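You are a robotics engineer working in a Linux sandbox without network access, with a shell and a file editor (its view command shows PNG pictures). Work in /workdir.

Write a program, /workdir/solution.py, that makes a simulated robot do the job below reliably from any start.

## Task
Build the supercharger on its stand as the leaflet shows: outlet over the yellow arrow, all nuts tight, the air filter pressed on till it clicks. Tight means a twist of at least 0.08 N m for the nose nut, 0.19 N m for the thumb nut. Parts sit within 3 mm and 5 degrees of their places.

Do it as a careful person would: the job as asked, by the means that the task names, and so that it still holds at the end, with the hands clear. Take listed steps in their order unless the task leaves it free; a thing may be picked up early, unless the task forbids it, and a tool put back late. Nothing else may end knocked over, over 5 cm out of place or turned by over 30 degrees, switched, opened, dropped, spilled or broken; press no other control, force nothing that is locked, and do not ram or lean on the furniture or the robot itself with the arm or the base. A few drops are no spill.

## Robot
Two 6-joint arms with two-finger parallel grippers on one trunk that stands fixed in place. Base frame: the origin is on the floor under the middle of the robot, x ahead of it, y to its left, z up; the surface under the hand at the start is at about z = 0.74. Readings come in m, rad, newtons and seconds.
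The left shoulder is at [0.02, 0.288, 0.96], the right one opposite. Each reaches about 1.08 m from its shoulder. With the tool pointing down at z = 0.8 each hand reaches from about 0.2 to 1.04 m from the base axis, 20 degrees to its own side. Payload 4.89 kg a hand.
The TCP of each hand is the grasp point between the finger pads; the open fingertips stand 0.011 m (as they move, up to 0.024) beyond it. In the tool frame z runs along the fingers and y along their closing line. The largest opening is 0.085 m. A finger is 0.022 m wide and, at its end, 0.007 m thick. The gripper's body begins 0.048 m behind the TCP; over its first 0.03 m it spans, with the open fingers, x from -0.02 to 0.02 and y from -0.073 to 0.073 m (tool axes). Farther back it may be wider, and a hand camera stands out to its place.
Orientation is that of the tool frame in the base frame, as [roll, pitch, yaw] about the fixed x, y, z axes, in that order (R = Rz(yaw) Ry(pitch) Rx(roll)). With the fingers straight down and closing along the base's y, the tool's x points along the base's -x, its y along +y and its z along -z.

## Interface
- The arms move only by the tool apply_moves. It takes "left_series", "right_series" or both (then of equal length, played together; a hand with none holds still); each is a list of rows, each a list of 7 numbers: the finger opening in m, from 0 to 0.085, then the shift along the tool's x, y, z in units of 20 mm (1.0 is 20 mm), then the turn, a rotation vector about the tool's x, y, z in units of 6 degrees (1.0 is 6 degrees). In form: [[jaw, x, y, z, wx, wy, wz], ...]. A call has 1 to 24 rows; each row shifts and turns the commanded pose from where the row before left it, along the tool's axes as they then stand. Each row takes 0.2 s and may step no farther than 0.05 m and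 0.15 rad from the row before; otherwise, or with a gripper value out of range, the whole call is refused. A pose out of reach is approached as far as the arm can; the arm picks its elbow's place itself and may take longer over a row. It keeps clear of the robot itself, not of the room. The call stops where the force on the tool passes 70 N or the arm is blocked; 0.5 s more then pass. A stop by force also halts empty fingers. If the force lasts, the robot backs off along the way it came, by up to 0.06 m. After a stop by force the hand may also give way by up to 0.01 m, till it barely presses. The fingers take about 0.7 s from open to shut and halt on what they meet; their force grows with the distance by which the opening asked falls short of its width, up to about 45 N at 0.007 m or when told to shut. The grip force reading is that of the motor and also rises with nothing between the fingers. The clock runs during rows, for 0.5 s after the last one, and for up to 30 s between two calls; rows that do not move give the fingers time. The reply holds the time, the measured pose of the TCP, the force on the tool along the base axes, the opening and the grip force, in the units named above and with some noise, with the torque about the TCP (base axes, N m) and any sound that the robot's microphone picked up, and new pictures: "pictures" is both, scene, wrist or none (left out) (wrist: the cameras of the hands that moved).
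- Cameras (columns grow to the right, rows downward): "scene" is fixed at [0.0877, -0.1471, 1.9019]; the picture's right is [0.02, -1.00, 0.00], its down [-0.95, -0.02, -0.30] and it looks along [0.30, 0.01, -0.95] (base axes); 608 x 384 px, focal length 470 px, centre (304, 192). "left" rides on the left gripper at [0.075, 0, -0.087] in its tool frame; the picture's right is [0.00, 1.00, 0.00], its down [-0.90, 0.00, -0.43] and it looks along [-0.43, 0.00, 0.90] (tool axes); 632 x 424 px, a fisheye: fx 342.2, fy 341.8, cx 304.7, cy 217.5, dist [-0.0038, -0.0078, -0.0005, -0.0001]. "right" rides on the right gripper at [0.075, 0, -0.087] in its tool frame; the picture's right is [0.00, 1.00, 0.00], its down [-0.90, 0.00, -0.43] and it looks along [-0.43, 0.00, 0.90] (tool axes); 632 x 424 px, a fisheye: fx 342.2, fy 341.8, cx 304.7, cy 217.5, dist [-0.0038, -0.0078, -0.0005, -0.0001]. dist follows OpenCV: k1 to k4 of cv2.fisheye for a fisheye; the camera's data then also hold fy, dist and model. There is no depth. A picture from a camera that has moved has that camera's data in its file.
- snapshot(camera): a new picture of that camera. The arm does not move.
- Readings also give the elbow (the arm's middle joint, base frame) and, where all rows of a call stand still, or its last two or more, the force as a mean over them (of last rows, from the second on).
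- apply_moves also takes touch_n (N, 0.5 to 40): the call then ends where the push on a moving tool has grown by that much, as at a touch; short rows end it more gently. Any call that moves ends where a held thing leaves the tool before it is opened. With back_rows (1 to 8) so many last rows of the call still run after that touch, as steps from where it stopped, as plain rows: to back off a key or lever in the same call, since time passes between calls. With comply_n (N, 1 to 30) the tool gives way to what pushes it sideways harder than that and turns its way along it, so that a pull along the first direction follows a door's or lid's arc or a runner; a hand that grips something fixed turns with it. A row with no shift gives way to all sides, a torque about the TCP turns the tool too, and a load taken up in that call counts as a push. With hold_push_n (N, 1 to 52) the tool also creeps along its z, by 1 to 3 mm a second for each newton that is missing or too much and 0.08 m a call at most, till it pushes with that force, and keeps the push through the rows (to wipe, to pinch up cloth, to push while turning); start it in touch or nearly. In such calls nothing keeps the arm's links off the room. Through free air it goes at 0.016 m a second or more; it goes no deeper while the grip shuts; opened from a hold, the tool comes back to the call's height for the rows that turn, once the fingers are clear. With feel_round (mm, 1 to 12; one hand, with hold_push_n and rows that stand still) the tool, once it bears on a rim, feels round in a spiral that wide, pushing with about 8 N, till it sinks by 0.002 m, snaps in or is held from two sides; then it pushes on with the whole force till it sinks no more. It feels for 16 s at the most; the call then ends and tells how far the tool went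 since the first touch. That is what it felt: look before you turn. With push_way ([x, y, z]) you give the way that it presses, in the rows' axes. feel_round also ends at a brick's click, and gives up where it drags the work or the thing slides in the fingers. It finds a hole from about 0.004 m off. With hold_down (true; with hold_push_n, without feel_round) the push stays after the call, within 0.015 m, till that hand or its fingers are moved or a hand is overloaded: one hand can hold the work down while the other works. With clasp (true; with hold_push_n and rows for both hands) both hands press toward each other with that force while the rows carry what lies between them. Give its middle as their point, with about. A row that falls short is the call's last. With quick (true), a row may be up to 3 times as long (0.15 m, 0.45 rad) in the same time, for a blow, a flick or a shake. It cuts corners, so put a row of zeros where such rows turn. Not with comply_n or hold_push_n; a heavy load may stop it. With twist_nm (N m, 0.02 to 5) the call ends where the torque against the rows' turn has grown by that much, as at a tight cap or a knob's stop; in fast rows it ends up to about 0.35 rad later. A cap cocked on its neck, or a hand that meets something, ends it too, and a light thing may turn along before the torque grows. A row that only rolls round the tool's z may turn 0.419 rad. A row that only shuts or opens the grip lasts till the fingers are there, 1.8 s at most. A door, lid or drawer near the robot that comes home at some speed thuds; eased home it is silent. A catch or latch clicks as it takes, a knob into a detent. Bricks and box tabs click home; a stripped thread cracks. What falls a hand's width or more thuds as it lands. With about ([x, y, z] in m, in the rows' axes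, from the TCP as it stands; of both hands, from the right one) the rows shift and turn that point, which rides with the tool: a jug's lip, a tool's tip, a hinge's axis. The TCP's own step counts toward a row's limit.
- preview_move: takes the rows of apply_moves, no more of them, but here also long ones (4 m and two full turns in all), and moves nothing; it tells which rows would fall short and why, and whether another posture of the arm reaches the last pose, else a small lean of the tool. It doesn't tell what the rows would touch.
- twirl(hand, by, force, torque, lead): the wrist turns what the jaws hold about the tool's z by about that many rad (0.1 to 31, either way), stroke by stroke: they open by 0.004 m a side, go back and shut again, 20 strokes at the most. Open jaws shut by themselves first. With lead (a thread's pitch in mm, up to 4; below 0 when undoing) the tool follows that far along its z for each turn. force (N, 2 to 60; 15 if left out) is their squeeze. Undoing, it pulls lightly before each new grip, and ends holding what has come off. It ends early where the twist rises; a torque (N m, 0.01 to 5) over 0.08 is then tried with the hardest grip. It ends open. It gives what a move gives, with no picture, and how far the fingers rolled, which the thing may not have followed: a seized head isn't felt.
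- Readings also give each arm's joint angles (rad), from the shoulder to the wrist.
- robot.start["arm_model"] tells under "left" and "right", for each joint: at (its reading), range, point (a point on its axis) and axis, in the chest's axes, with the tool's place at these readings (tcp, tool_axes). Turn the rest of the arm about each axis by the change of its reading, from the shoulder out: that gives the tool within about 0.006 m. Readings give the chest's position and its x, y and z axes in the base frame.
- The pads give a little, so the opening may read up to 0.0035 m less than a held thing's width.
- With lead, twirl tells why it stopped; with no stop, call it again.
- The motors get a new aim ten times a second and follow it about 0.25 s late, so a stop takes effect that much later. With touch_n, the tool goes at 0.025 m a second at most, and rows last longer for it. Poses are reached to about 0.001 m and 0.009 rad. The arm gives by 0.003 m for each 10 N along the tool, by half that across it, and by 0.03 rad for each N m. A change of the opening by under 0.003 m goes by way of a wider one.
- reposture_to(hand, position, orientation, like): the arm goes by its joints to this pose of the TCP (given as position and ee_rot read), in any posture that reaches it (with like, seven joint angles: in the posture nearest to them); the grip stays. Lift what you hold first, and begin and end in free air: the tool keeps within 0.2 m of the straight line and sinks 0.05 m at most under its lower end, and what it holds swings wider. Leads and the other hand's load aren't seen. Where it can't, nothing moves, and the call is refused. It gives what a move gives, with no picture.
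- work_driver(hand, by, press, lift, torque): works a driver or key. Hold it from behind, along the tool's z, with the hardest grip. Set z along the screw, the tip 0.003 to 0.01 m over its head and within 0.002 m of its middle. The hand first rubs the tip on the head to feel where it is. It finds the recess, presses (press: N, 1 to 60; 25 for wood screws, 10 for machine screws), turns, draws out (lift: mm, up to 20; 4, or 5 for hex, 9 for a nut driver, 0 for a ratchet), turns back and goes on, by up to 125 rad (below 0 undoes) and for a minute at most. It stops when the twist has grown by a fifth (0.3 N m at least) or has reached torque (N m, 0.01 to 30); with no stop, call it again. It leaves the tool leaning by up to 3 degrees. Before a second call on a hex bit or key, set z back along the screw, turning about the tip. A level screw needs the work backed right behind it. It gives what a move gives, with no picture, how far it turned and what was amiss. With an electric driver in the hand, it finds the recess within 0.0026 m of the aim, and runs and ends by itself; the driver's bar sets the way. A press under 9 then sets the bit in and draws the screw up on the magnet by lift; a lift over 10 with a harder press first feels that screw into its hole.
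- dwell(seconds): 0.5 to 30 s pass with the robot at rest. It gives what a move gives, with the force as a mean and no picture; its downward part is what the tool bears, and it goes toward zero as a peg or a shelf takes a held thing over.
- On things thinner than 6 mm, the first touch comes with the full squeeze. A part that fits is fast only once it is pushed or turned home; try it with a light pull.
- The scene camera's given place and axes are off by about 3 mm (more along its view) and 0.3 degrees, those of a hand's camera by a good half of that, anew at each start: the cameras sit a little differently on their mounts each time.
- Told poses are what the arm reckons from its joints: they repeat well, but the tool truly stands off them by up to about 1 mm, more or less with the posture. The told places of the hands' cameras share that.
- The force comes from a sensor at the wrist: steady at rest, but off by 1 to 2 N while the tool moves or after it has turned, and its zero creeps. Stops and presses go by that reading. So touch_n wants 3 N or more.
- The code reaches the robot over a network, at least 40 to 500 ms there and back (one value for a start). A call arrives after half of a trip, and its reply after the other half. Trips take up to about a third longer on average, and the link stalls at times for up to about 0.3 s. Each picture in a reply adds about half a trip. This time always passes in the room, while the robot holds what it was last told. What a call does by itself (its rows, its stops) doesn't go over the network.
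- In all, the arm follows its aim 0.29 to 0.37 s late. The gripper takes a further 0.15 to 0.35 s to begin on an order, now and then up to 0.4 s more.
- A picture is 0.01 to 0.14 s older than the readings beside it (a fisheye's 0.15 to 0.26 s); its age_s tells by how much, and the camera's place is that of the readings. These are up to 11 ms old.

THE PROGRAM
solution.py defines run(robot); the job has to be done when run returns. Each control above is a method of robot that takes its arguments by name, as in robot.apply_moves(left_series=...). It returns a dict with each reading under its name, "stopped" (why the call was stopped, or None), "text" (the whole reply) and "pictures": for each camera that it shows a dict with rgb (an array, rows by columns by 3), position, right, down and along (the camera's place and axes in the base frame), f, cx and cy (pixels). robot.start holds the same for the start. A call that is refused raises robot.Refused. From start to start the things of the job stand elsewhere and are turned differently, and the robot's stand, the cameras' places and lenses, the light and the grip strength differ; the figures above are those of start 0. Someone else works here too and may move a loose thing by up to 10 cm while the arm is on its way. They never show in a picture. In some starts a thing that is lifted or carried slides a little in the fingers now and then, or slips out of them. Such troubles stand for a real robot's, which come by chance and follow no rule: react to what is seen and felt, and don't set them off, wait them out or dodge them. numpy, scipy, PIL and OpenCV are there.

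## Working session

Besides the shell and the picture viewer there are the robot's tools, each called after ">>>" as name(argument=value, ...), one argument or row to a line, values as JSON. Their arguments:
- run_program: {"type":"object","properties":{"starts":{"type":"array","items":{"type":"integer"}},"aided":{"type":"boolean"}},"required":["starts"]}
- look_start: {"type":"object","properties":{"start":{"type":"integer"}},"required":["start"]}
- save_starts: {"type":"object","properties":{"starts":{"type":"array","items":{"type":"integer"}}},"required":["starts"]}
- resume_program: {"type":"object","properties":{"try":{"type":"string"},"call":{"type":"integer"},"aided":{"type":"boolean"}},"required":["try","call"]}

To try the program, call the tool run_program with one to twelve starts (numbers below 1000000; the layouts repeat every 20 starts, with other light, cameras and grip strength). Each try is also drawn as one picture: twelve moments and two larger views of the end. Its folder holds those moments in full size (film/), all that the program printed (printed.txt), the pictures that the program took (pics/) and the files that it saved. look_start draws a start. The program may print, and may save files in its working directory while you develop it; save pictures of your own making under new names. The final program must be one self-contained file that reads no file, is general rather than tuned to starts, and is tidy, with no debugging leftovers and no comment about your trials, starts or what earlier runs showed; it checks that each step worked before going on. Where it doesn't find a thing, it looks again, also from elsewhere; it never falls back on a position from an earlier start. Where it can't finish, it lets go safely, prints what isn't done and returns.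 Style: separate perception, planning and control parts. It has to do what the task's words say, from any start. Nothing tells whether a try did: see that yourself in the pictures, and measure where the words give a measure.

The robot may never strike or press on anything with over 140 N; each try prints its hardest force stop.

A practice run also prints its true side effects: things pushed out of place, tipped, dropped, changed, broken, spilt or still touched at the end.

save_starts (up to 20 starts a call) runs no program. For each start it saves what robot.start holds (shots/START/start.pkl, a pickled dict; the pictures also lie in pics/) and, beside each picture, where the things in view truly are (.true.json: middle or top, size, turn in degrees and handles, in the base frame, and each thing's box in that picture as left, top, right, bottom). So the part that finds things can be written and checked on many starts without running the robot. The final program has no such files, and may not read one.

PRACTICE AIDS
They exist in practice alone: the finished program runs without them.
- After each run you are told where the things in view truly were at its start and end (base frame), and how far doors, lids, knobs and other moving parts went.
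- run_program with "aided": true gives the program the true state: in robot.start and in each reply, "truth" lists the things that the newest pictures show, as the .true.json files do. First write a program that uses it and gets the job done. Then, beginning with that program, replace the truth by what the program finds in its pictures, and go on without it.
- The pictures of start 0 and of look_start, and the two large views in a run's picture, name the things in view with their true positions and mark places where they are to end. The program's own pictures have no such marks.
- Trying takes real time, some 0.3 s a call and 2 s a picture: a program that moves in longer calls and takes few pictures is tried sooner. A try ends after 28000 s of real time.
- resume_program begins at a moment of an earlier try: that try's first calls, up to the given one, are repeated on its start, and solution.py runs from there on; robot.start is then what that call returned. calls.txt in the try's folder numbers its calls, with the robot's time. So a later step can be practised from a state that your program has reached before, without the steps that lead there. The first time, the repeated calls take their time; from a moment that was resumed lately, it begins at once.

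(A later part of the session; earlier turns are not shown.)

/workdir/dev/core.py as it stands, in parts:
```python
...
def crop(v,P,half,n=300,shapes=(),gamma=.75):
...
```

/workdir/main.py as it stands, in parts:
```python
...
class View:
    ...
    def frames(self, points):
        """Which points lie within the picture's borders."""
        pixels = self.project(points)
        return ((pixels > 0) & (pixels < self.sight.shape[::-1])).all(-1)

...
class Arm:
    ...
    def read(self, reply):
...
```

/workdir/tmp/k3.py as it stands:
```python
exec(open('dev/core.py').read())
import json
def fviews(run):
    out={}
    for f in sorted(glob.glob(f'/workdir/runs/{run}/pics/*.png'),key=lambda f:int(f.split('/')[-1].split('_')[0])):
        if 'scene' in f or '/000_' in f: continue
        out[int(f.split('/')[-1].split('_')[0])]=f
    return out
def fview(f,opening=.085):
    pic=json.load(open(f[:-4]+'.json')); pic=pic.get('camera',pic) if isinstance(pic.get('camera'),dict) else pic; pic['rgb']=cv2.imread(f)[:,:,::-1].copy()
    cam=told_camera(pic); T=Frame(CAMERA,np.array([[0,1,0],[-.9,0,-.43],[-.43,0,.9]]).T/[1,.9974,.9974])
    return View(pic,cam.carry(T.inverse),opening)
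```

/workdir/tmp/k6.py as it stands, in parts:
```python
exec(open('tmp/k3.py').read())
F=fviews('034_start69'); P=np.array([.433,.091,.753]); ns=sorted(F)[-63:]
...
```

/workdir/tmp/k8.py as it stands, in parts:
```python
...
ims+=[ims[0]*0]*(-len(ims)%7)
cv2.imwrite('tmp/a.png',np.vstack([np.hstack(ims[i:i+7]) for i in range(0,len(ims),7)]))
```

>>> run_program(
  starts=[102,104,106,107,108,111,113,115,116,118],
)

```text
start 102: the program ran to its end; ended at 1423 s after 837 calls; force stops 0; side effects: none; picture: runs/037_start102/film.png
truly, at the start (base frame, m): rotor middle [0.625, 0.165, 0.822], turned -90.0 degrees; stator middle [0.413, 0.12, 0.765], turned -28.0 degrees; cooling jacket middle [0.505, 0.198, 0.769], turned 180.0 degrees; long spacer middle [0.589, -0.017, 0.777], turned -54.0 degrees; long spacer middle [0.729, 0.28, 0.767], turned 159.0 degrees; long spacer middle [0.566, 0.239, 0.767], turned 77.0 degrees; long spacer middle [0.535, 0.124, 0.746], turned 7.0 degrees; back plate middle [0.502, 0.422, 0.749], turned -107.0 degrees; sealed bearing middle [0.335, 0.299, 0.746], turned 22.0 degrees; seal ring middle [0.36, 0.21, 0.748], turned 93.0 degrees; shaft collar middle [0.411, -0.06, 0.745], turned 169.0 degrees; compressor wheel middle [0.366, 0.006, 0.753], turned 175.0 degrees; volute middle [0.54, -0.286, 0.775], turned -90.0 degrees; outlet coupler middle [0.39, -0.16, 0.763], turned 90.0 degrees; nose nut middle [0.432, -0.261, 0.75], turned -68.0 degrees; thumb nut middle [0.564, -0.141, 0.748], turned 138.0 degrees
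truly, at the end (base frame, m): rotor middle [0.54, 0.0, 0.814], turned -94.0 degrees; long spacer middle [0.469, 0.0, 0.793], turned -82.0 degrees; long spacer middle [0.611, 0.0, 0.793], turned 127.0 degrees; long spacer middle [0.54, 0.071, 0.793], turned 36.0 degrees; long spacer middle [0.54, -0.071, 0.793], turned -62.0 degrees; back plate middle [0.54, 0.0, 0.83], turned 180.0 degrees; sealed bearing middle [0.54, 0.0, 0.833], turned -11.0 degrees; seal ring middle [0.54, 0.0, 0.837], turned 63.0 degrees; shaft collar middle [0.54, 0.0, 0.844], turned -161.0 degrees; compressor wheel middle [0.54, 0.0, 0.862], turned 162.0 degrees; volute middle [0.54, -0.015, 0.864], turned -90.0 degrees; outlet coupler middle [0.494, -0.099, 0.847], turned 178.0 degrees; nose nut middle [0.54, 0.0, 0.885], turned -23.0 degrees; thumb nut middle [0.469, 0.0, 0.873], turned 21.0 degrees; thumb nut middle [0.54, 0.071, 0.873], turned 142.0 degrees; thumb nut middle [0.54, -0.071, 0.873], turned 39.0 degrees
All the steps of the leaflet were carried out.

start 104: the program ran to its end; ended at 1906 s after 968 calls; force stops 0; side effects: none; picture: runs/037_start104/film.png
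truly, at the start (base frame, m): rotor middle [0.675, 0.115, 0.822], turned -90.0 degrees; stator middle [0.525, 0.074, 0.765], turned -42.0 degrees; cooling jacket middle [0.407, 0.134, 0.769], turned -169.0 degrees; long spacer middle [0.792, 0.157, 0.767], turned -52.0 degrees; long spacer middle [0.786, 0.234, 0.767], turned -179.0 degrees; long spacer middle [0.776, 0.311, 0.767], turned -141.0 degrees; long spacer middle [0.651, 0.323, 0.767], turned 109.0 degrees; back plate middle [0.501, 0.284, 0.749], turned -106.0 degrees; sealed bearing middle [0.358, 0.274, 0.746], turned 114.0 degrees; seal ring middle [0.371, 0.028, 0.748], turned -92.0 degrees; shaft collar middle [0.843, 0.174, 0.745], turned 76.0 degrees; compressor wheel middle [0.405, -0.085, 0.753], turned -34.0 degrees; volute middle [0.632, -0.389, 0.775], turned -155.0 degrees; outlet coupler middle [0.44, -0.21, 0.763], turned 90.0 degrees; nose nut middle [0.48, -0.312, 0.75], turned 126.0 degrees; thumb nut middle [0.428, -0.305, 0.748], turned -116.0 degrees
truly, at the end (base frame, m): cooling jacket middle [0.59, -0.05, 0.792], turned 162.0 degrees; long spacer middle [0.59, -0.121, 0.793], turned -67.0 degrees; long spacer middle [0.519, -0.05, 0.793], turned 152.0 degrees; long spacer middle [0.661, -0.05, 0.793], turned 84.0 degrees; back plate middle [0.59, -0.05, 0.83], turned 180.0 degrees; compressor wheel middle [0.59, -0.05, 0.862], turned -32.0 degrees; volute middle [0.59, -0.066, 0.864], turned -90.0 degrees; outlet coupler middle [0.544, -0.148, 0.847], turned 1.0 degrees; nose nut middle [0.59, -0.05, 0.885], turned 153.0 degrees; thumb nut middle [0.59, 0.021, 0.873], turned -74.0 degrees; thumb nut middle [0.519, -0.05, 0.873], turned -146.0 degrees; thumb nut middle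 [0.661, -0.05, 0.873], turned 13.0 degrees; thumb nut middle [0.59, -0.121, 0.873], turned -51.0 degrees; air filter middle [0.59, -0.05, 0.914], turned 27.0 degrees
compressor wheel: it is no longer where it was
volute: it slipped in the fingers
volute: it would not go on
thumb nut: it slipped in the fingers
All the steps of the leaflet were carried out.

start 106: the program ran to its end; ended at 1251 s after 774 calls; force stops 0; side effects: none; picture: runs/037_start106/film.png
truly, at the start (base frame, m): rotor middle [0.525, 0.115, 0.822], turned -90.0 degrees; stator middle [0.426, 0.117, 0.765], turned 68.0 degrees; cooling jacket middle [0.319, 0.223, 0.769], turned 175.0 degrees; long spacer middle [0.671, 0.35, 0.767], turned 129.0 degrees; long spacer middle [0.367, 0.155, 0.767], turned -140.0 degrees; long spacer middle [0.309, -0.025, 0.767], turned 89.0 degrees; long spacer middle [0.317, -0.055, 0.746], turned -116.0 degrees; back plate middle [0.365, 0.41, 0.749], turned 86.0 degrees; sealed bearing middle [0.314, 0.017, 0.746], turned 111.0 degrees; seal ring middle [0.232, 0.049, 0.748], turned -135.0 degrees; shaft collar middle [0.3, 0.113, 0.745], turned 66.0 degrees; compressor wheel middle [0.272, -0.099, 0.753], turned -57.0 degrees; volute middle [0.538, -0.432, 0.775], turned -163.0 degrees; outlet coupler middle [0.29, -0.21, 0.763], turned 90.0 degrees; nose nut middle [0.572, -0.089, 0.75], turned 84.0 degrees; thumb nut middle [0.363, -0.294, 0.748], turned 84.0 degrees
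truly, at the end (base frame, m): rotor middle [0.44, -0.05, 0.814], turned -94.0 degrees; cooling jacket middle [0.44, -0.05, 0.792], turned 146.0 degrees; long spacer middle [0.511, -0.05, 0.793], turned 93.0 degrees; long spacer middle [0.44, 0.021, 0.793], turned -146.0 degrees; long spacer middle [0.369, -0.05, 0.793], turned 87.0 degrees; long spacer middle [0.44, -0.121, 0.793], turned 125.0 degrees; back plate middle [0.44, -0.05, 0.83], turned 0.0 degrees; sealed bearing middle [0.44, -0.05, 0.833], turned 101.0 degrees; seal ring middle [0.439, -0.05, 0.837], turned -135.0 degrees; shaft collar middle [0.44, -0.05, 0.844], turned -15.0 degrees; compressor wheel middle [0.44, -0.05, 0.862], turned -135.0 degrees; volute middle [0.44, -0.065, 0.864], turned -90.0 degrees; outlet coupler middle [0.394, -0.148, 0.847], turned 178.0 degrees; thumb nut middle [0.511, -0.05, 0.873], turned 75.0 degrees; thumb nut middle [0.369, -0.05, 0.873], turned 159.0 degrees; thumb nut middle [0.44, 0.021, 0.873], turned -13.0 degrees
All the steps of the leaflet were carried out.

start 107: the program ran to its end; ended at 1293 s after 885 calls; force stops 0; side effects: none; picture: runs/037_start107/film.png
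truly, at the start (base frame, m): rotor middle [0.675, 0.115, 0.822], turned -90.0 degrees; stator middle [0.571, 0.097, 0.765], turned -88.0 degrees; cooling jacket middle [0.475, 0.087, 0.769], turned -77.0 degrees; long spacer middle [0.766, 0.347, 0.767], turned 63.0 degrees; long spacer middle [0.721, -0.043, 0.767], turned 119.0 degrees; long spacer middle [0.741, -0.002, 0.767], turned 62.0 degrees; long spacer middle [0.696, 0.224, 0.775], turned 87.0 degrees; back plate middle [0.54, 0.283, 0.749], turned -55.0 degrees; sealed bearing middle [0.376, 0.318, 0.746], turned 34.0 degrees; seal ring middle [0.411, -0.004, 0.748], turned 158.0 degrees; shaft collar middle [0.725, 0.133, 0.745], turned 104.0 degrees; compressor wheel middle [0.44, -0.098, 0.753], turned -11.0 degrees; volute middle [0.642, -0.376, 0.775], turned -12.0 degrees; outlet coupler middle [0.44, -0.21, 0.763], turned 90.0 degrees; nose nut middle [0.725, -0.182, 0.75], turned -62.0 degrees; thumb nut middle [0.491, -0.413, 0.748], turned -6.0 degrees
truly, at the end (base frame, m): cooling jacket middle [0.59, -0.05, 0.792], turned -93.0 degrees; long spacer middle [0.661, -0.05, 0.793], turned 35.0 degrees; long spacer middle [0.59, -0.121, 0.793], turned 129.0 degrees; long spacer middle [0.519, -0.05, 0.793], turned 66.0 degrees; long spacer middle [0.59, 0.021, 0.793], turned 54.0 degrees; back plate middle [0.59, -0.05, 0.83], turned -90.0 degrees; compressor wheel middle [0.59, -0.05, 0.862], turned -79.0 degrees; volute middle [0.59, -0.066, 0.864], turned -90.0 degrees; outlet coupler middle [0.544, -0.149, 0.847], turned 0.0 degrees; nose nut middle [0.59, -0.05, 0.886], turned -43.0 degrees; thumb nut middle [0.661, -0.05, 0.873], turned 2.0 degrees; thumb nut middle [0.59, -0.121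, 0.873], turned 179.0 degrees; thumb nut middle [0.519, -0.05, 0.873], turned -20.0 degrees; thumb nut middle [0.59, 0.021, 0.873], turned 97.0 degrees; air filter middle [0.59, -0.05, 0.915], turned -75.0 degrees
outlet coupler: it slipped in the fingers
outlet coupler: it is not to be seen
outlet coupler: it is not to be seen
outlet coupler: the fingers met something on the way in
All the steps of the leaflet were carried out.

start 108: the program ran to its end; ended at 1293 s after 837 calls; force stops 0; side effects: none; picture: runs/037_start108/film.png
truly, at the start (base frame, m): rotor middle [0.625, 0.165, 0.822], turned -90.0 degrees; stator middle [0.542, 0.127, 0.765], turned 3.0 degrees; cooling jacket middle [0.701, 0.281, 0.769], turned 29.0 degrees; long spacer middle [0.541, 0.178, 0.767], turned -165.0 degrees; long spacer middle [0.479, 0.039, 0.777], turned -126.0 degrees; long spacer middle [0.336, 0.353, 0.767], turned 17.0 degrees; long spacer middle [0.455, 0.118, 0.767], turned 144.0 degrees; back plate middle [0.458, 0.332, 0.749], turned 173.0 degrees; sealed bearing middle [0.331, 0.261, 0.746], turned 11.0 degrees; seal ring middle [0.378, 0.186, 0.748], turned 127.0 degrees; shaft collar middle [0.384, 0.076, 0.745], turned -56.0 degrees; compressor wheel middle [0.37, -0.039, 0.753], turned -108.0 degrees; volute middle [0.55, -0.319, 0.775], turned -89.0 degrees; outlet coupler middle [0.39, -0.16, 0.763], turned 90.0 degrees; nose nut middle [0.467, -0.14, 0.75], turned -71.0 degrees; thumb nut middle [0.361, -0.287, 0.748], turned -89.0 degrees
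truly, at the end (base frame, m): rotor middle [0.54, 0.0, 0.814], turned -94.0 degrees; long spacer middle [0.54, 0.071, 0.793], turned 174.0 degrees; long spacer middle [0.54, -0.071, 0.793], turned -56.0 degrees; long spacer middle [0.611, 0.0, 0.793], turned -29.0 degrees; long spacer middle [0.469, 0.0, 0.793], turned 126.0 degrees; back plate middle [0.54, 0.0, 0.83], turned 90.0 degrees; seal ring middle [0.54, 0.001, 0.837], turned 98.0 degrees; compressor wheel middle [0.54, 0.0, 0.862], turned -89.0 degrees; volute middle [0.54, -0.015, 0.864], turned -90.0 degrees; outlet coupler middle [0.493, -0.098, 0.847], turned 22.0 degrees; nose nut middle [0.54, 0.0, 0.886], turned -53.0 degrees; thumb nut middle [0.54, 0.071, 0.873], turned -43.0 degrees; thumb nut middle [0.469, 0.0, 0.873], turned -75.0 degrees; thumb nut middle [0.54, -0.071, 0.873], turned 40.0 degrees; thumb nut middle [0.611, 0.0, 0.873], turned 15.0 degrees; air filter middle [0.54, 0.0, 0.915], turned -71.0 degrees
All the steps of the leaflet were carried out.

start 111: the program ran to its end; ended at 1754 s after 973 calls; force stops 0; side effects: none; picture: runs/037_start111/film.png
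truly, at the start (base frame, m): rotor middle [0.575, 0.065, 0.822], turned -90.0 degrees; stator middle [0.497, 0.045, 0.765], turned -124.0 degrees; cooling jacket middle [0.388, 0.058, 0.769], turned 178.0 degrees; long spacer middle [0.55, 0.294, 0.767], turned 136.0 degrees; long spacer middle [0.342, 0.129, 0.767], turned 128.0 degrees; long spacer middle [0.452, -0.162, 0.777], turned -144.0 degrees; long spacer middle [0.508, -0.047, 0.777], turned -158.0 degrees; back plate middle [0.405, 0.264, 0.749], turned 71.0 degrees; sealed bearing middle [0.318, 0.078, 0.746], turned -140.0 degrees; seal ring middle [0.336, -0.058, 0.748], turned -81.0 degrees; shaft collar middle [0.381, -0.136, 0.745], turned -161.0 degrees; compressor wheel middle [0.314, -0.139, 0.753], turned 89.0 degrees; volute middle [0.534, -0.433, 0.775], turned -80.0 degrees; outlet coupler middle [0.34, -0.26, 0.763], turned 90.0 degrees; nose nut middle [0.253, -0.181, 0.75], turned -179.0 degrees; thumb nut middle [0.624, -0.101, 0.748], turned 117.0 degrees
truly, at the end (base frame, m): cooling jacket middle [0.49, -0.1, 0.792], turned 164.0 degrees; long spacer middle [0.561, -0.1, 0.793], turned 105.0 degrees; long spacer middle [0.49, -0.171, 0.793], turned 113.0 degrees; long spacer middle [0.419, -0.1, 0.793], turned -154.0 degrees; long spacer middle [0.49, -0.029, 0.793], turned -105.0 degrees; back plate middle [0.49, -0.1, 0.83], turned 0.0 degrees; compressor wheel middle [0.49, -0.1, 0.862], turned 29.0 degrees; volute middle [0.49, -0.115, 0.864], turned -90.0 degrees; outlet coupler middle [0.34, -0.26, 0.763], turned 90.0 degrees; nose nut middle [0.49, -0.1, 0.885], turned 162.0 degrees; thumb nut middle [0.658, -0.105, 0.748], turned 84.0 degrees; thumb nut middle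 [0.419, -0.1, 0.873], turned -33.0 degrees; thumb nut middle [0.561, -0.1, 0.873], turned -24.0 degrees; thumb nut middle [0.49, -0.029, 0.873], turned -153.0 degrees; air filter middle [0.583, -0.268, 0.767], turned -2.0 degrees
seal ring: it is no longer where it was
thumb nut: it slipped in the fingers
thumb nut: the fingers did not get hold of it
thumb nut: the fingers did not get hold of it
thumb nut: the fingers did not get hold of it
thumb nut: the fingers did not get hold of it
thumb nut: the fingers met something on the way in
thumb nut: the fingers did not get hold of it
thumb nut: the fingers met something on the way in
thumb nut: the fingers did not get hold of it
thumb nut: the fingers did not get hold of it
Stopped: the thumb nut could not be fitted. Not done: thumb nut, outlet coupler, air filter.

start 113: the program ran to its end; ended at 492 s after 294 calls; force stops 0; side effects: none; picture: runs/037_start113/film.png
truly, at the start (base frame, m): rotor middle [0.625, 0.215, 0.822], turned -90.0 degrees; stator middle [0.42, 0.098, 0.765], turned 125.0 degrees; cooling jacket middle [0.43, 0.204, 0.769], turned -86.0 degrees; long spacer middle [0.661, 0.286, 0.767], turned -149.0 degrees; long spacer middle [0.649, -0.046, 0.767], turned 34.0 degrees; long spacer middle [0.688, 0.228, 0.767], turned 1.0 degrees; long spacer middle [0.496, -0.069, 0.767], turned -92.0 degrees; back plate middle [0.481, 0.37, 0.749], turned -40.0 degrees; sealed bearing middle [0.67, 0.186, 0.746], turned 63.0 degrees; seal ring middle [0.334, 0.129, 0.748], turned -17.0 degrees; shaft collar middle [0.318, 0.328, 0.745], turned -93.0 degrees; compressor wheel middle [0.512, -0.131, 0.753], turned 75.0 degrees; volute middle [0.594, -0.296, 0.775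], turned 168.0 degrees; outlet coupler middle [0.39, -0.11, 0.763], turned 90.0 degrees; nose nut middle [0.681, -0.008, 0.75], turned -137.0 degrees; thumb nut middle [0.364, -0.291, 0.748], turned 72.0 degrees
truly, at the end (base frame, m): rotor middle [0.528, 0.033, 0.772], turned -26.0 degrees; stator middle [0.42, 0.098, 0.765], turned 125.0 degrees; cooling jacket middle [0.43, 0.204, 0.769], turned -86.0 degrees; long spacer middle [0.661, 0.286, 0.767], turned -149.0 degrees; long spacer middle [0.649, -0.046, 0.767], turned 34.0 degrees; long spacer middle [0.688, 0.228, 0.767], turned 1.0 degrees; long spacer middle [0.496, -0.069, 0.767], turned -92.0 degrees; back plate middle [0.481, 0.37, 0.749], turned -40.0 degrees; sealed bearing middle [0.67, 0.186, 0.746], turned 63.0 degrees; seal ring middle [0.334, 0.129, 0.748], turned -17.0 degrees; shaft collar middle [0.318, 0.328, 0.745], turned -93.0 degrees; compressor wheel middle [0.512, -0.131, 0.753], turned 75.0 degrees; volute middle [0.594, -0.296, 0.775], turned 168.0 degrees; outlet coupler middle [0.39, -0.11, 0.763], turned 90.0 degrees; nose nut middle [0.681, -0.008, 0.75], turned -137.0 degrees; thumb nut middle [0.364, -0.291, 0.748], turned 72.0 degrees
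rotor: it fell off
rotor: it is not to be seen
rotor: it is not to be seen
rotor: it is not to be seen
rotor: it is not to be seen
rotor: it is not to be seen
rotor: it is not to be seen
rotor: it is not to be seen
rotor: it is not to be seen
rotor: it is not to be seen
Stopped: the rotor could not be fitted. Not done: rotor, stator, cooling jacket, spacer, spacer, spacer, spacer, back plate, bearing, seal ring, shaft collar, compressor wheel, nose nut, volute, thumb nut, thumb nut, thumb nut, thumb nut, outlet coupler, air filter.

start 115: the program ran to its end; ended at 1393 s after 817 calls; force stops 0; side effects: none; picture: runs/037_start115/film.png
truly, at the start (base frame, m): rotor middle [0.675, 0.115, 0.822], turned -90.0 degrees; stator middle [0.736, 0.287, 0.765], turned -127.0 degrees; cooling jacket middle [0.5, 0.098, 0.769], turned -79.0 degrees; long spacer middle [0.611, 0.074, 0.746], turned 7.0 degrees; long spacer middle [0.708, -0.043, 0.767], turned -57.0 degrees; long spacer middle [0.558, 0.002, 0.777], turned 92.0 degrees; long spacer middle [0.611, -0.128, 0.777], turned -59.0 degrees; back plate middle [0.54, 0.262, 0.749], turned -48.0 degrees; sealed bearing middle [0.385, 0.214, 0.746], turned 84.0 degrees; seal ring middle [0.367, 0.034, 0.748], turned 109.0 degrees; shaft collar middle [0.437, 0.022, 0.745], turned 102.0 degrees; compressor wheel middle [0.402, -0.066, 0.753], turned 79.0 degrees; volute middle [0.661, -0.392, 0.775], turned -150.0 degrees; outlet coupler middle [0.44, -0.21, 0.763], turned 90.0 degrees; nose nut middle [0.418, -0.375, 0.75], turned 161.0 degrees; thumb nut middle [0.467, -0.291, 0.748], turned 90.0 degrees
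truly, at the end (base frame, m): rotor middle [0.59, -0.05, 0.814], turned -94.0 degrees; cooling jacket middle [0.59, -0.05, 0.792], turned -107.0 degrees; long spacer middle [0.59, -0.121, 0.793], turned -56.0 degrees; long spacer middle [0.519, -0.05, 0.793], turned -83.0 degrees; long spacer middle [0.661, -0.05, 0.793], turned 30.0 degrees; long spacer middle [0.59, 0.021, 0.793], turned -14.0 degrees; back plate middle [0.59, -0.05, 0.83], turned -90.0 degrees; sealed bearing middle [0.59, -0.05, 0.833], turned 65.0 degrees; seal ring middle [0.589, -0.049, 0.837], turned 94.0 degrees; shaft collar middle [0.59, -0.05, 0.844], turned -141.0 degrees; compressor wheel middle [0.59, -0.05, 0.862], turned -171.0 degrees; volute middle [0.591, -0.065, 0.864], turned -90.0 degrees; outlet coupler middle [0.544, -0.148, 0.847], turned -9.0 degrees; nose nut middle [0.59, -0.05, 0.885], turned -159.0 degrees; thumb nut middle [0.59, 0.021, 0.873], turned 166.0 degrees; thumb nut middle [0.661, -0.05, 0.873], turned -157.0 degrees
All the steps of the leaflet were carried out.

start 116: the program ran to its end; ended at 1334 s after 790 calls; force stops 0; side effects: none; picture: runs/037_start116/film.png
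truly, at the start (base frame, m): rotor middle [0.575, 0.065, 0.822], turned -90.0 degrees; stator middle [0.652, 0.287, 0.765], turned -137.0 degrees; cooling jacket middle [0.301, 0.035, 0.769], turned -98.0 degrees; long spacer middle [0.513, 0.053, 0.767], turned -137.0 degrees; long spacer middle [0.318, 0.142, 0.767], turned 99.0 degrees; long spacer middle [0.629, 0.219, 0.746], turned 99.0 degrees; long spacer middle [0.646, -0.038, 0.767], turned -114.0 degrees; back plate middle [0.43, 0.352, 0.749], turned 166.0 degrees; sealed bearing middle [0.45, 0.072, 0.746], turned 8.0 degrees; seal ring middle [0.311, -0.079, 0.748], turned 80.0 degrees; shaft collar middle [0.387, 0.142, 0.745], turned -114.0 degrees; compressor wheel middle [0.41, -0.243, 0.753], turned -176.0 degrees; volute middle [0.539, -0.382, 0.775], turned -91.0 degrees; outlet coupler middle [0.34, -0.26, 0.763], turned 90.0 degrees; nose nut middle [0.374, -0.153, 0.75], turned 164.0 degrees; thumb nut middle [0.299, -0.369, 0.748], turned 4.0 degrees
truly, at the end (base frame, m): rotor middle [0.49, -0.1, 0.814], turned -94.0 degrees; long spacer middle [0.49, -0.029, 0.793], turned -145.0 degrees; long spacer middle [0.561, -0.1, 0.793], turned 80.0 degrees; long spacer middle [0.49, -0.171, 0.793], turned 79.0 degrees; long spacer middle [0.419, -0.1, 0.793], turned -130.0 degrees; back plate middle [0.49, -0.099, 0.83], turned 90.0 degrees; sealed bearing middle [0.49, -0.1, 0.833], turned 4.0 degrees; seal ring middle [0.49, -0.099, 0.837], turned 95.0 degrees; shaft collar middle [0.49, -0.1, 0.844], turned -146.0 degrees; compressor wheel middle [0.49, -0.1, 0.862], turned 176.0 degrees; volute middle [0.49, -0.116, 0.864], turned -90.0 degrees; outlet coupler middle [0.443, -0.199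, 0.847], turned 57.0 degrees; nose nut middle [0.49, -0.1, 0.885], turned 179.0 degrees; thumb nut middle [0.49, -0.029, 0.873], turned 66.0 degrees; thumb nut middle [0.561, -0.1, 0.873], turned 72.0 degrees; thumb nut middle [0.49, -0.171, 0.873], turned 75.0 degrees
All the steps of the leaflet were carried out.

start 118: the program ran to its end; ended at 1663 s after 1012 calls; force stops 0; side effects: none; picture: runs/037_start118/film.png
truly, at the start (base frame, m): rotor middle [0.625, 0.265, 0.822], turned -90.0 degrees; stator middle [0.486, 0.299, 0.765], turned -90.0 degrees; cooling jacket middle [0.693, 0.52, 0.769], turned -47.0 degrees; long spacer middle [0.552, 0.36, 0.767], turned -116.0 degrees; long spacer middle [0.72, 0.131, 0.767], turned -96.0 degrees; long spacer middle [0.572, 0.226, 0.746], turned 151.0 degrees; long spacer middle [0.619, 0.158, 0.777], turned 15.0 degrees; back plate middle [0.368, 0.5, 0.749], turned -113.0 degrees; sealed bearing middle [0.408, 0.327, 0.746], turned -57.0 degrees; seal ring middle [0.345, 0.258, 0.748], turned 101.0 degrees; shaft collar middle [0.703, 0.391, 0.745], turned -121.0 degrees; compressor wheel middle [0.369, 0.042, 0.753], turned -26.0 degrees; volute middle [0.596, -0.278, 0.775], turned -66.0 degrees; outlet coupler middle [0.39, -0.06, 0.763], turned 90.0 degrees; nose nut middle [0.682, -0.101, 0.75], turned 50.0 degrees; thumb nut middle [0.385, -0.199, 0.748], turned -147.0 degrees
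truly, at the end (base frame, m): rotor middle [0.54, 0.1, 0.814], turned -94.0 degrees; long spacer middle [0.611, 0.1, 0.793], turned -142.0 degrees; long spacer middle [0.54, 0.171, 0.793], turned -102.0 degrees; long spacer middle [0.54, 0.029, 0.793], turned 127.0 degrees; long spacer middle [0.469, 0.1, 0.793], turned -68.0 degrees; back plate middle [0.54, 0.099, 0.83], turned 90.0 degrees; seal ring middle [0.54, 0.099, 0.837], turned 41.0 degrees; compressor wheel middle [0.54, 0.099, 0.862], turned -56.0 degrees; volute middle [0.54, 0.084, 0.864], turned -90.0 degrees; outlet coupler middle [0.493, 0.002, 0.847], turned 167.0 degrees; nose nut middle [0.54, 0.1, 0.885], turned 61.0 degrees; thumb nut middle [0.611, 0.1, 0.873], turned -169.0 degrees; thumb nut middle [0.469, 0.1, 0.873], turned 7.0 degrees; thumb nut middle [0.54, 0.171, 0.873], turned 118.0 degrees; thumb nut middle [0.54, 0.029, 0.873], turned -14.0 degrees; air filter middle [0.54, 0.1, 0.915], turned 5.0 degrees
cooling jacket: it slipped in the fingers
cooling jacket: it slipped in the fingers
spacer: it slipped in the fingers
back plate: it would not go on
All the steps of the leaflet were carried out.
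```

```bash
cd /workdir; sed -n 1,75p runs/037_start113/calls.txt | cut -c1-220 | tail -45; ls runs/037_start113/pics/*.png | head -30 | xargs -n1 basename | tr '\n' ' '; ls runs/037_start111/pics/*.png | wc -l
```

```text
31 42.0 s snapshot
32 44.3 s apply_moves
33 44.3 s snapshot
34 48.2 s apply_moves
35 48.3 s snapshot
36 78.4 s preview_move
37 79.5 s apply_moves
38 81.4 s apply_moves
39 81.4 s snapshot
40 82.3 s preview_move
41 83.9 s apply_moves
42 84.8 s apply_moves
43 84.9 s snapshot
44 86.2 s apply_moves
45 87.1 s apply_moves
46 90.0 s apply_moves
47 90.9 s apply_moves
48 91.8 s apply_moves
49 93.1 s apply_moves
50 93.2 s snapshot
51 95.5 s apply_moves
52 96.5 s apply_moves
53 98.0 s apply_moves
54 99.3 s apply_moves
55 100.4 s apply_moves
56 100.5 s snapshot
57 102.6 s apply_moves
58 103.7 s apply_moves
59 103.8 s snapshot
60 105.2 s apply_moves
61 108.3 s apply_moves
62 108.4 s snapshot
63 110.9 s apply_moves
64 113.1 s apply_moves
65 113.2 s snapshot
66 116.3 s apply_moves
67 116.4 s snapshot
68 119.3 s apply_moves
69 121.3 s apply_moves
70 121.4 s snapshot
71 123.9 s apply_moves
72 124.0 s snapshot
73 126.5 s apply_moves
74 126.6 s snapshot
75 128.7 s apply_moves
000_left.png 000_right.png 000_scene.png 006_scene.png 010_right.png 012_right.png 014_right.png 018_right.png 020_right.png 023_right.png 029_left.png 032_left.png 034_left.png 038_left.png 040_left.png 043_left.png 048_left.png 053_left.png 061_left.png 068_left.png 072_left.png 076_left.png 079_left.png 082_left.png 085_left.png 088_left.png 090_left.png 096_right.png 098_right.png 100_right.png 170
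```

```bash
cd /workdir && cat > tmp/m1.py <<'E'
exec(open('tmp/k3.py').read())
F=fviews('037_start113')
ims=[]
for n in (53,61,68,72,76,79):
    im=cv2.imread(F[n]); cv2.putText(im,str(n),(5,25),0,.8,(0,0,255),2); ims.append(im)
cv2.imwrite('tmp/a.png',np.vstack([np.hstack(ims[i:i+2]) for i in (0,2,4)]))
E
rm -f tmp/a.png; python3 tmp/m1.py; ls runs/037_start113/ runs/037_start113/film | head -40
```

```text
runs/037_start113/:
calls.txt
film
film.png
pics
printed.txt
solution.py

runs/037_start113/film:
00_0s.png
01_20s.png
02_37s.png
03_84s.png
04_108s.png
05_131s.png
06_181s.png
07_221s.png
08_276s.png
09_341s.png
10_401s.png
11_492s.png
```

View /workdir/tmp/a.png

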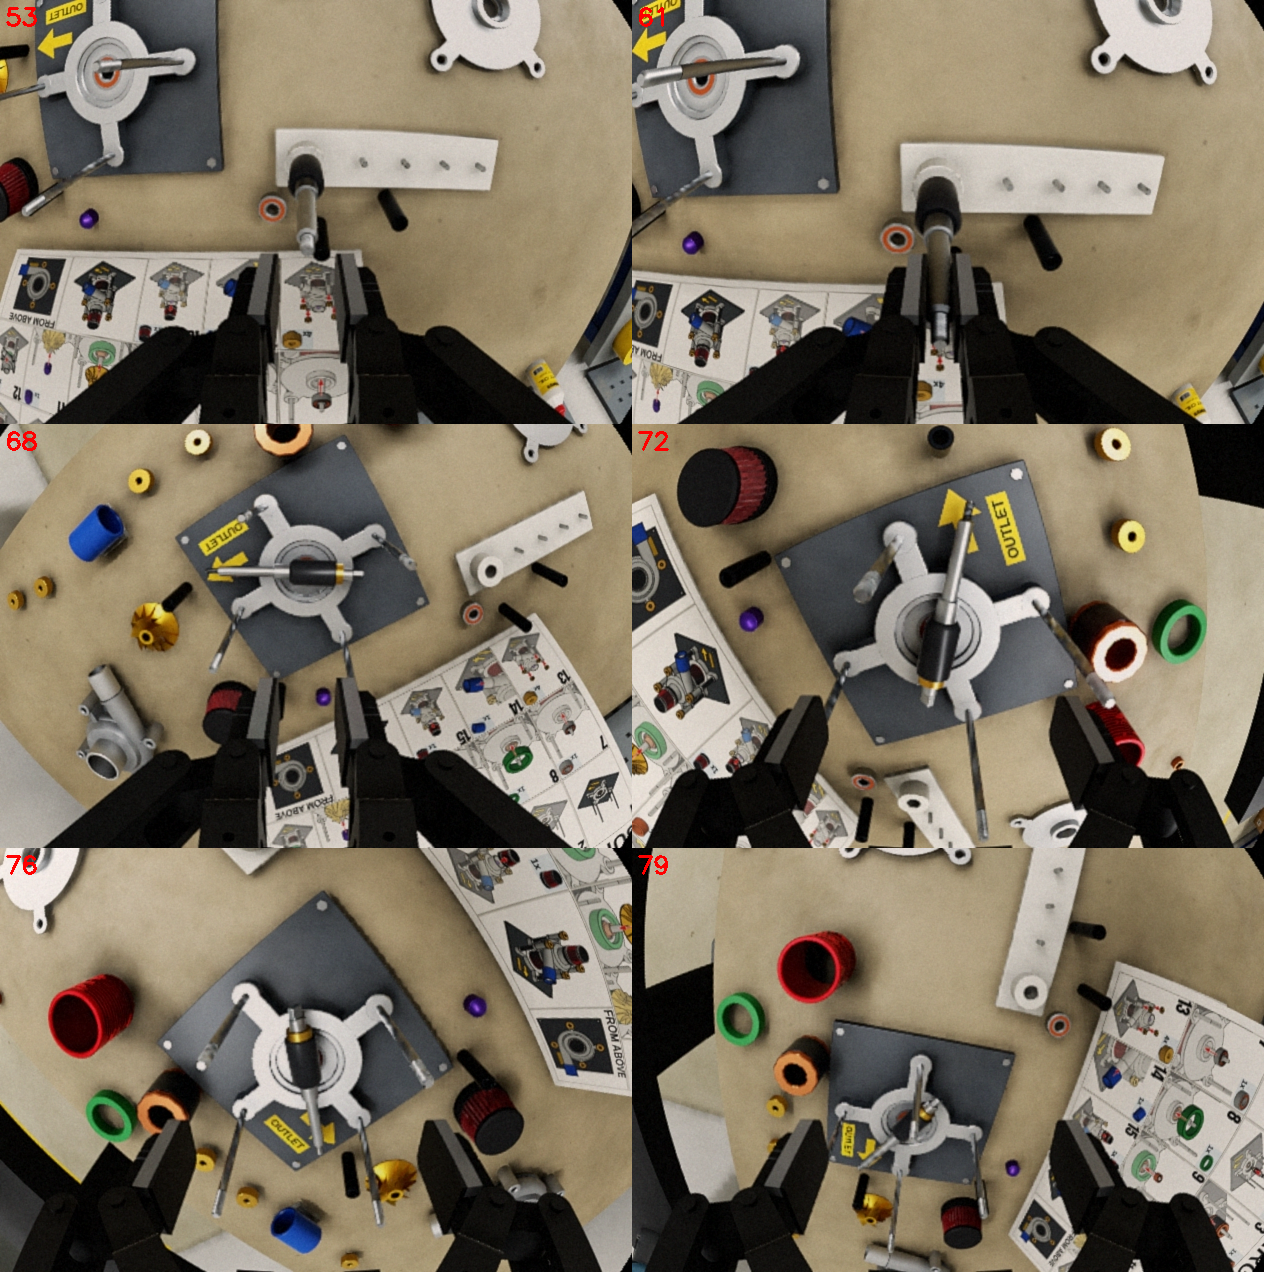

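```bash
cd /workdir && cat > tmp/m2.py <<'E'
exec(open('tmp/k3.py').read())
F=fviews('037_start111'); P=np.array([.658,-.105,.748]); ims=[]
for n in sorted(F)[-62:]:
    v=fview(F[n])
    if not v.frames(P[None])[0]: im=np.zeros((150,150,3),np.uint8)
    else: im=crop(v,P,.06,150)
    cv2.putText(im,'%d %.0f'%(n,np.linalg.norm(v.tool.origin-P)*100),(3,14),0,.45,(0,0,255),1); ims.append(im)
ims+=[ims[0]*0]*(-len(ims)%9)
cv2.imwrite('tmp/a.png',np.vstack([np.hstack(ims[i:i+9]) for i in range(0,len(ims),9)]))
E
rm -f tmp/a.png; python3 tmp/m2.py
```

```text
(no output)
```

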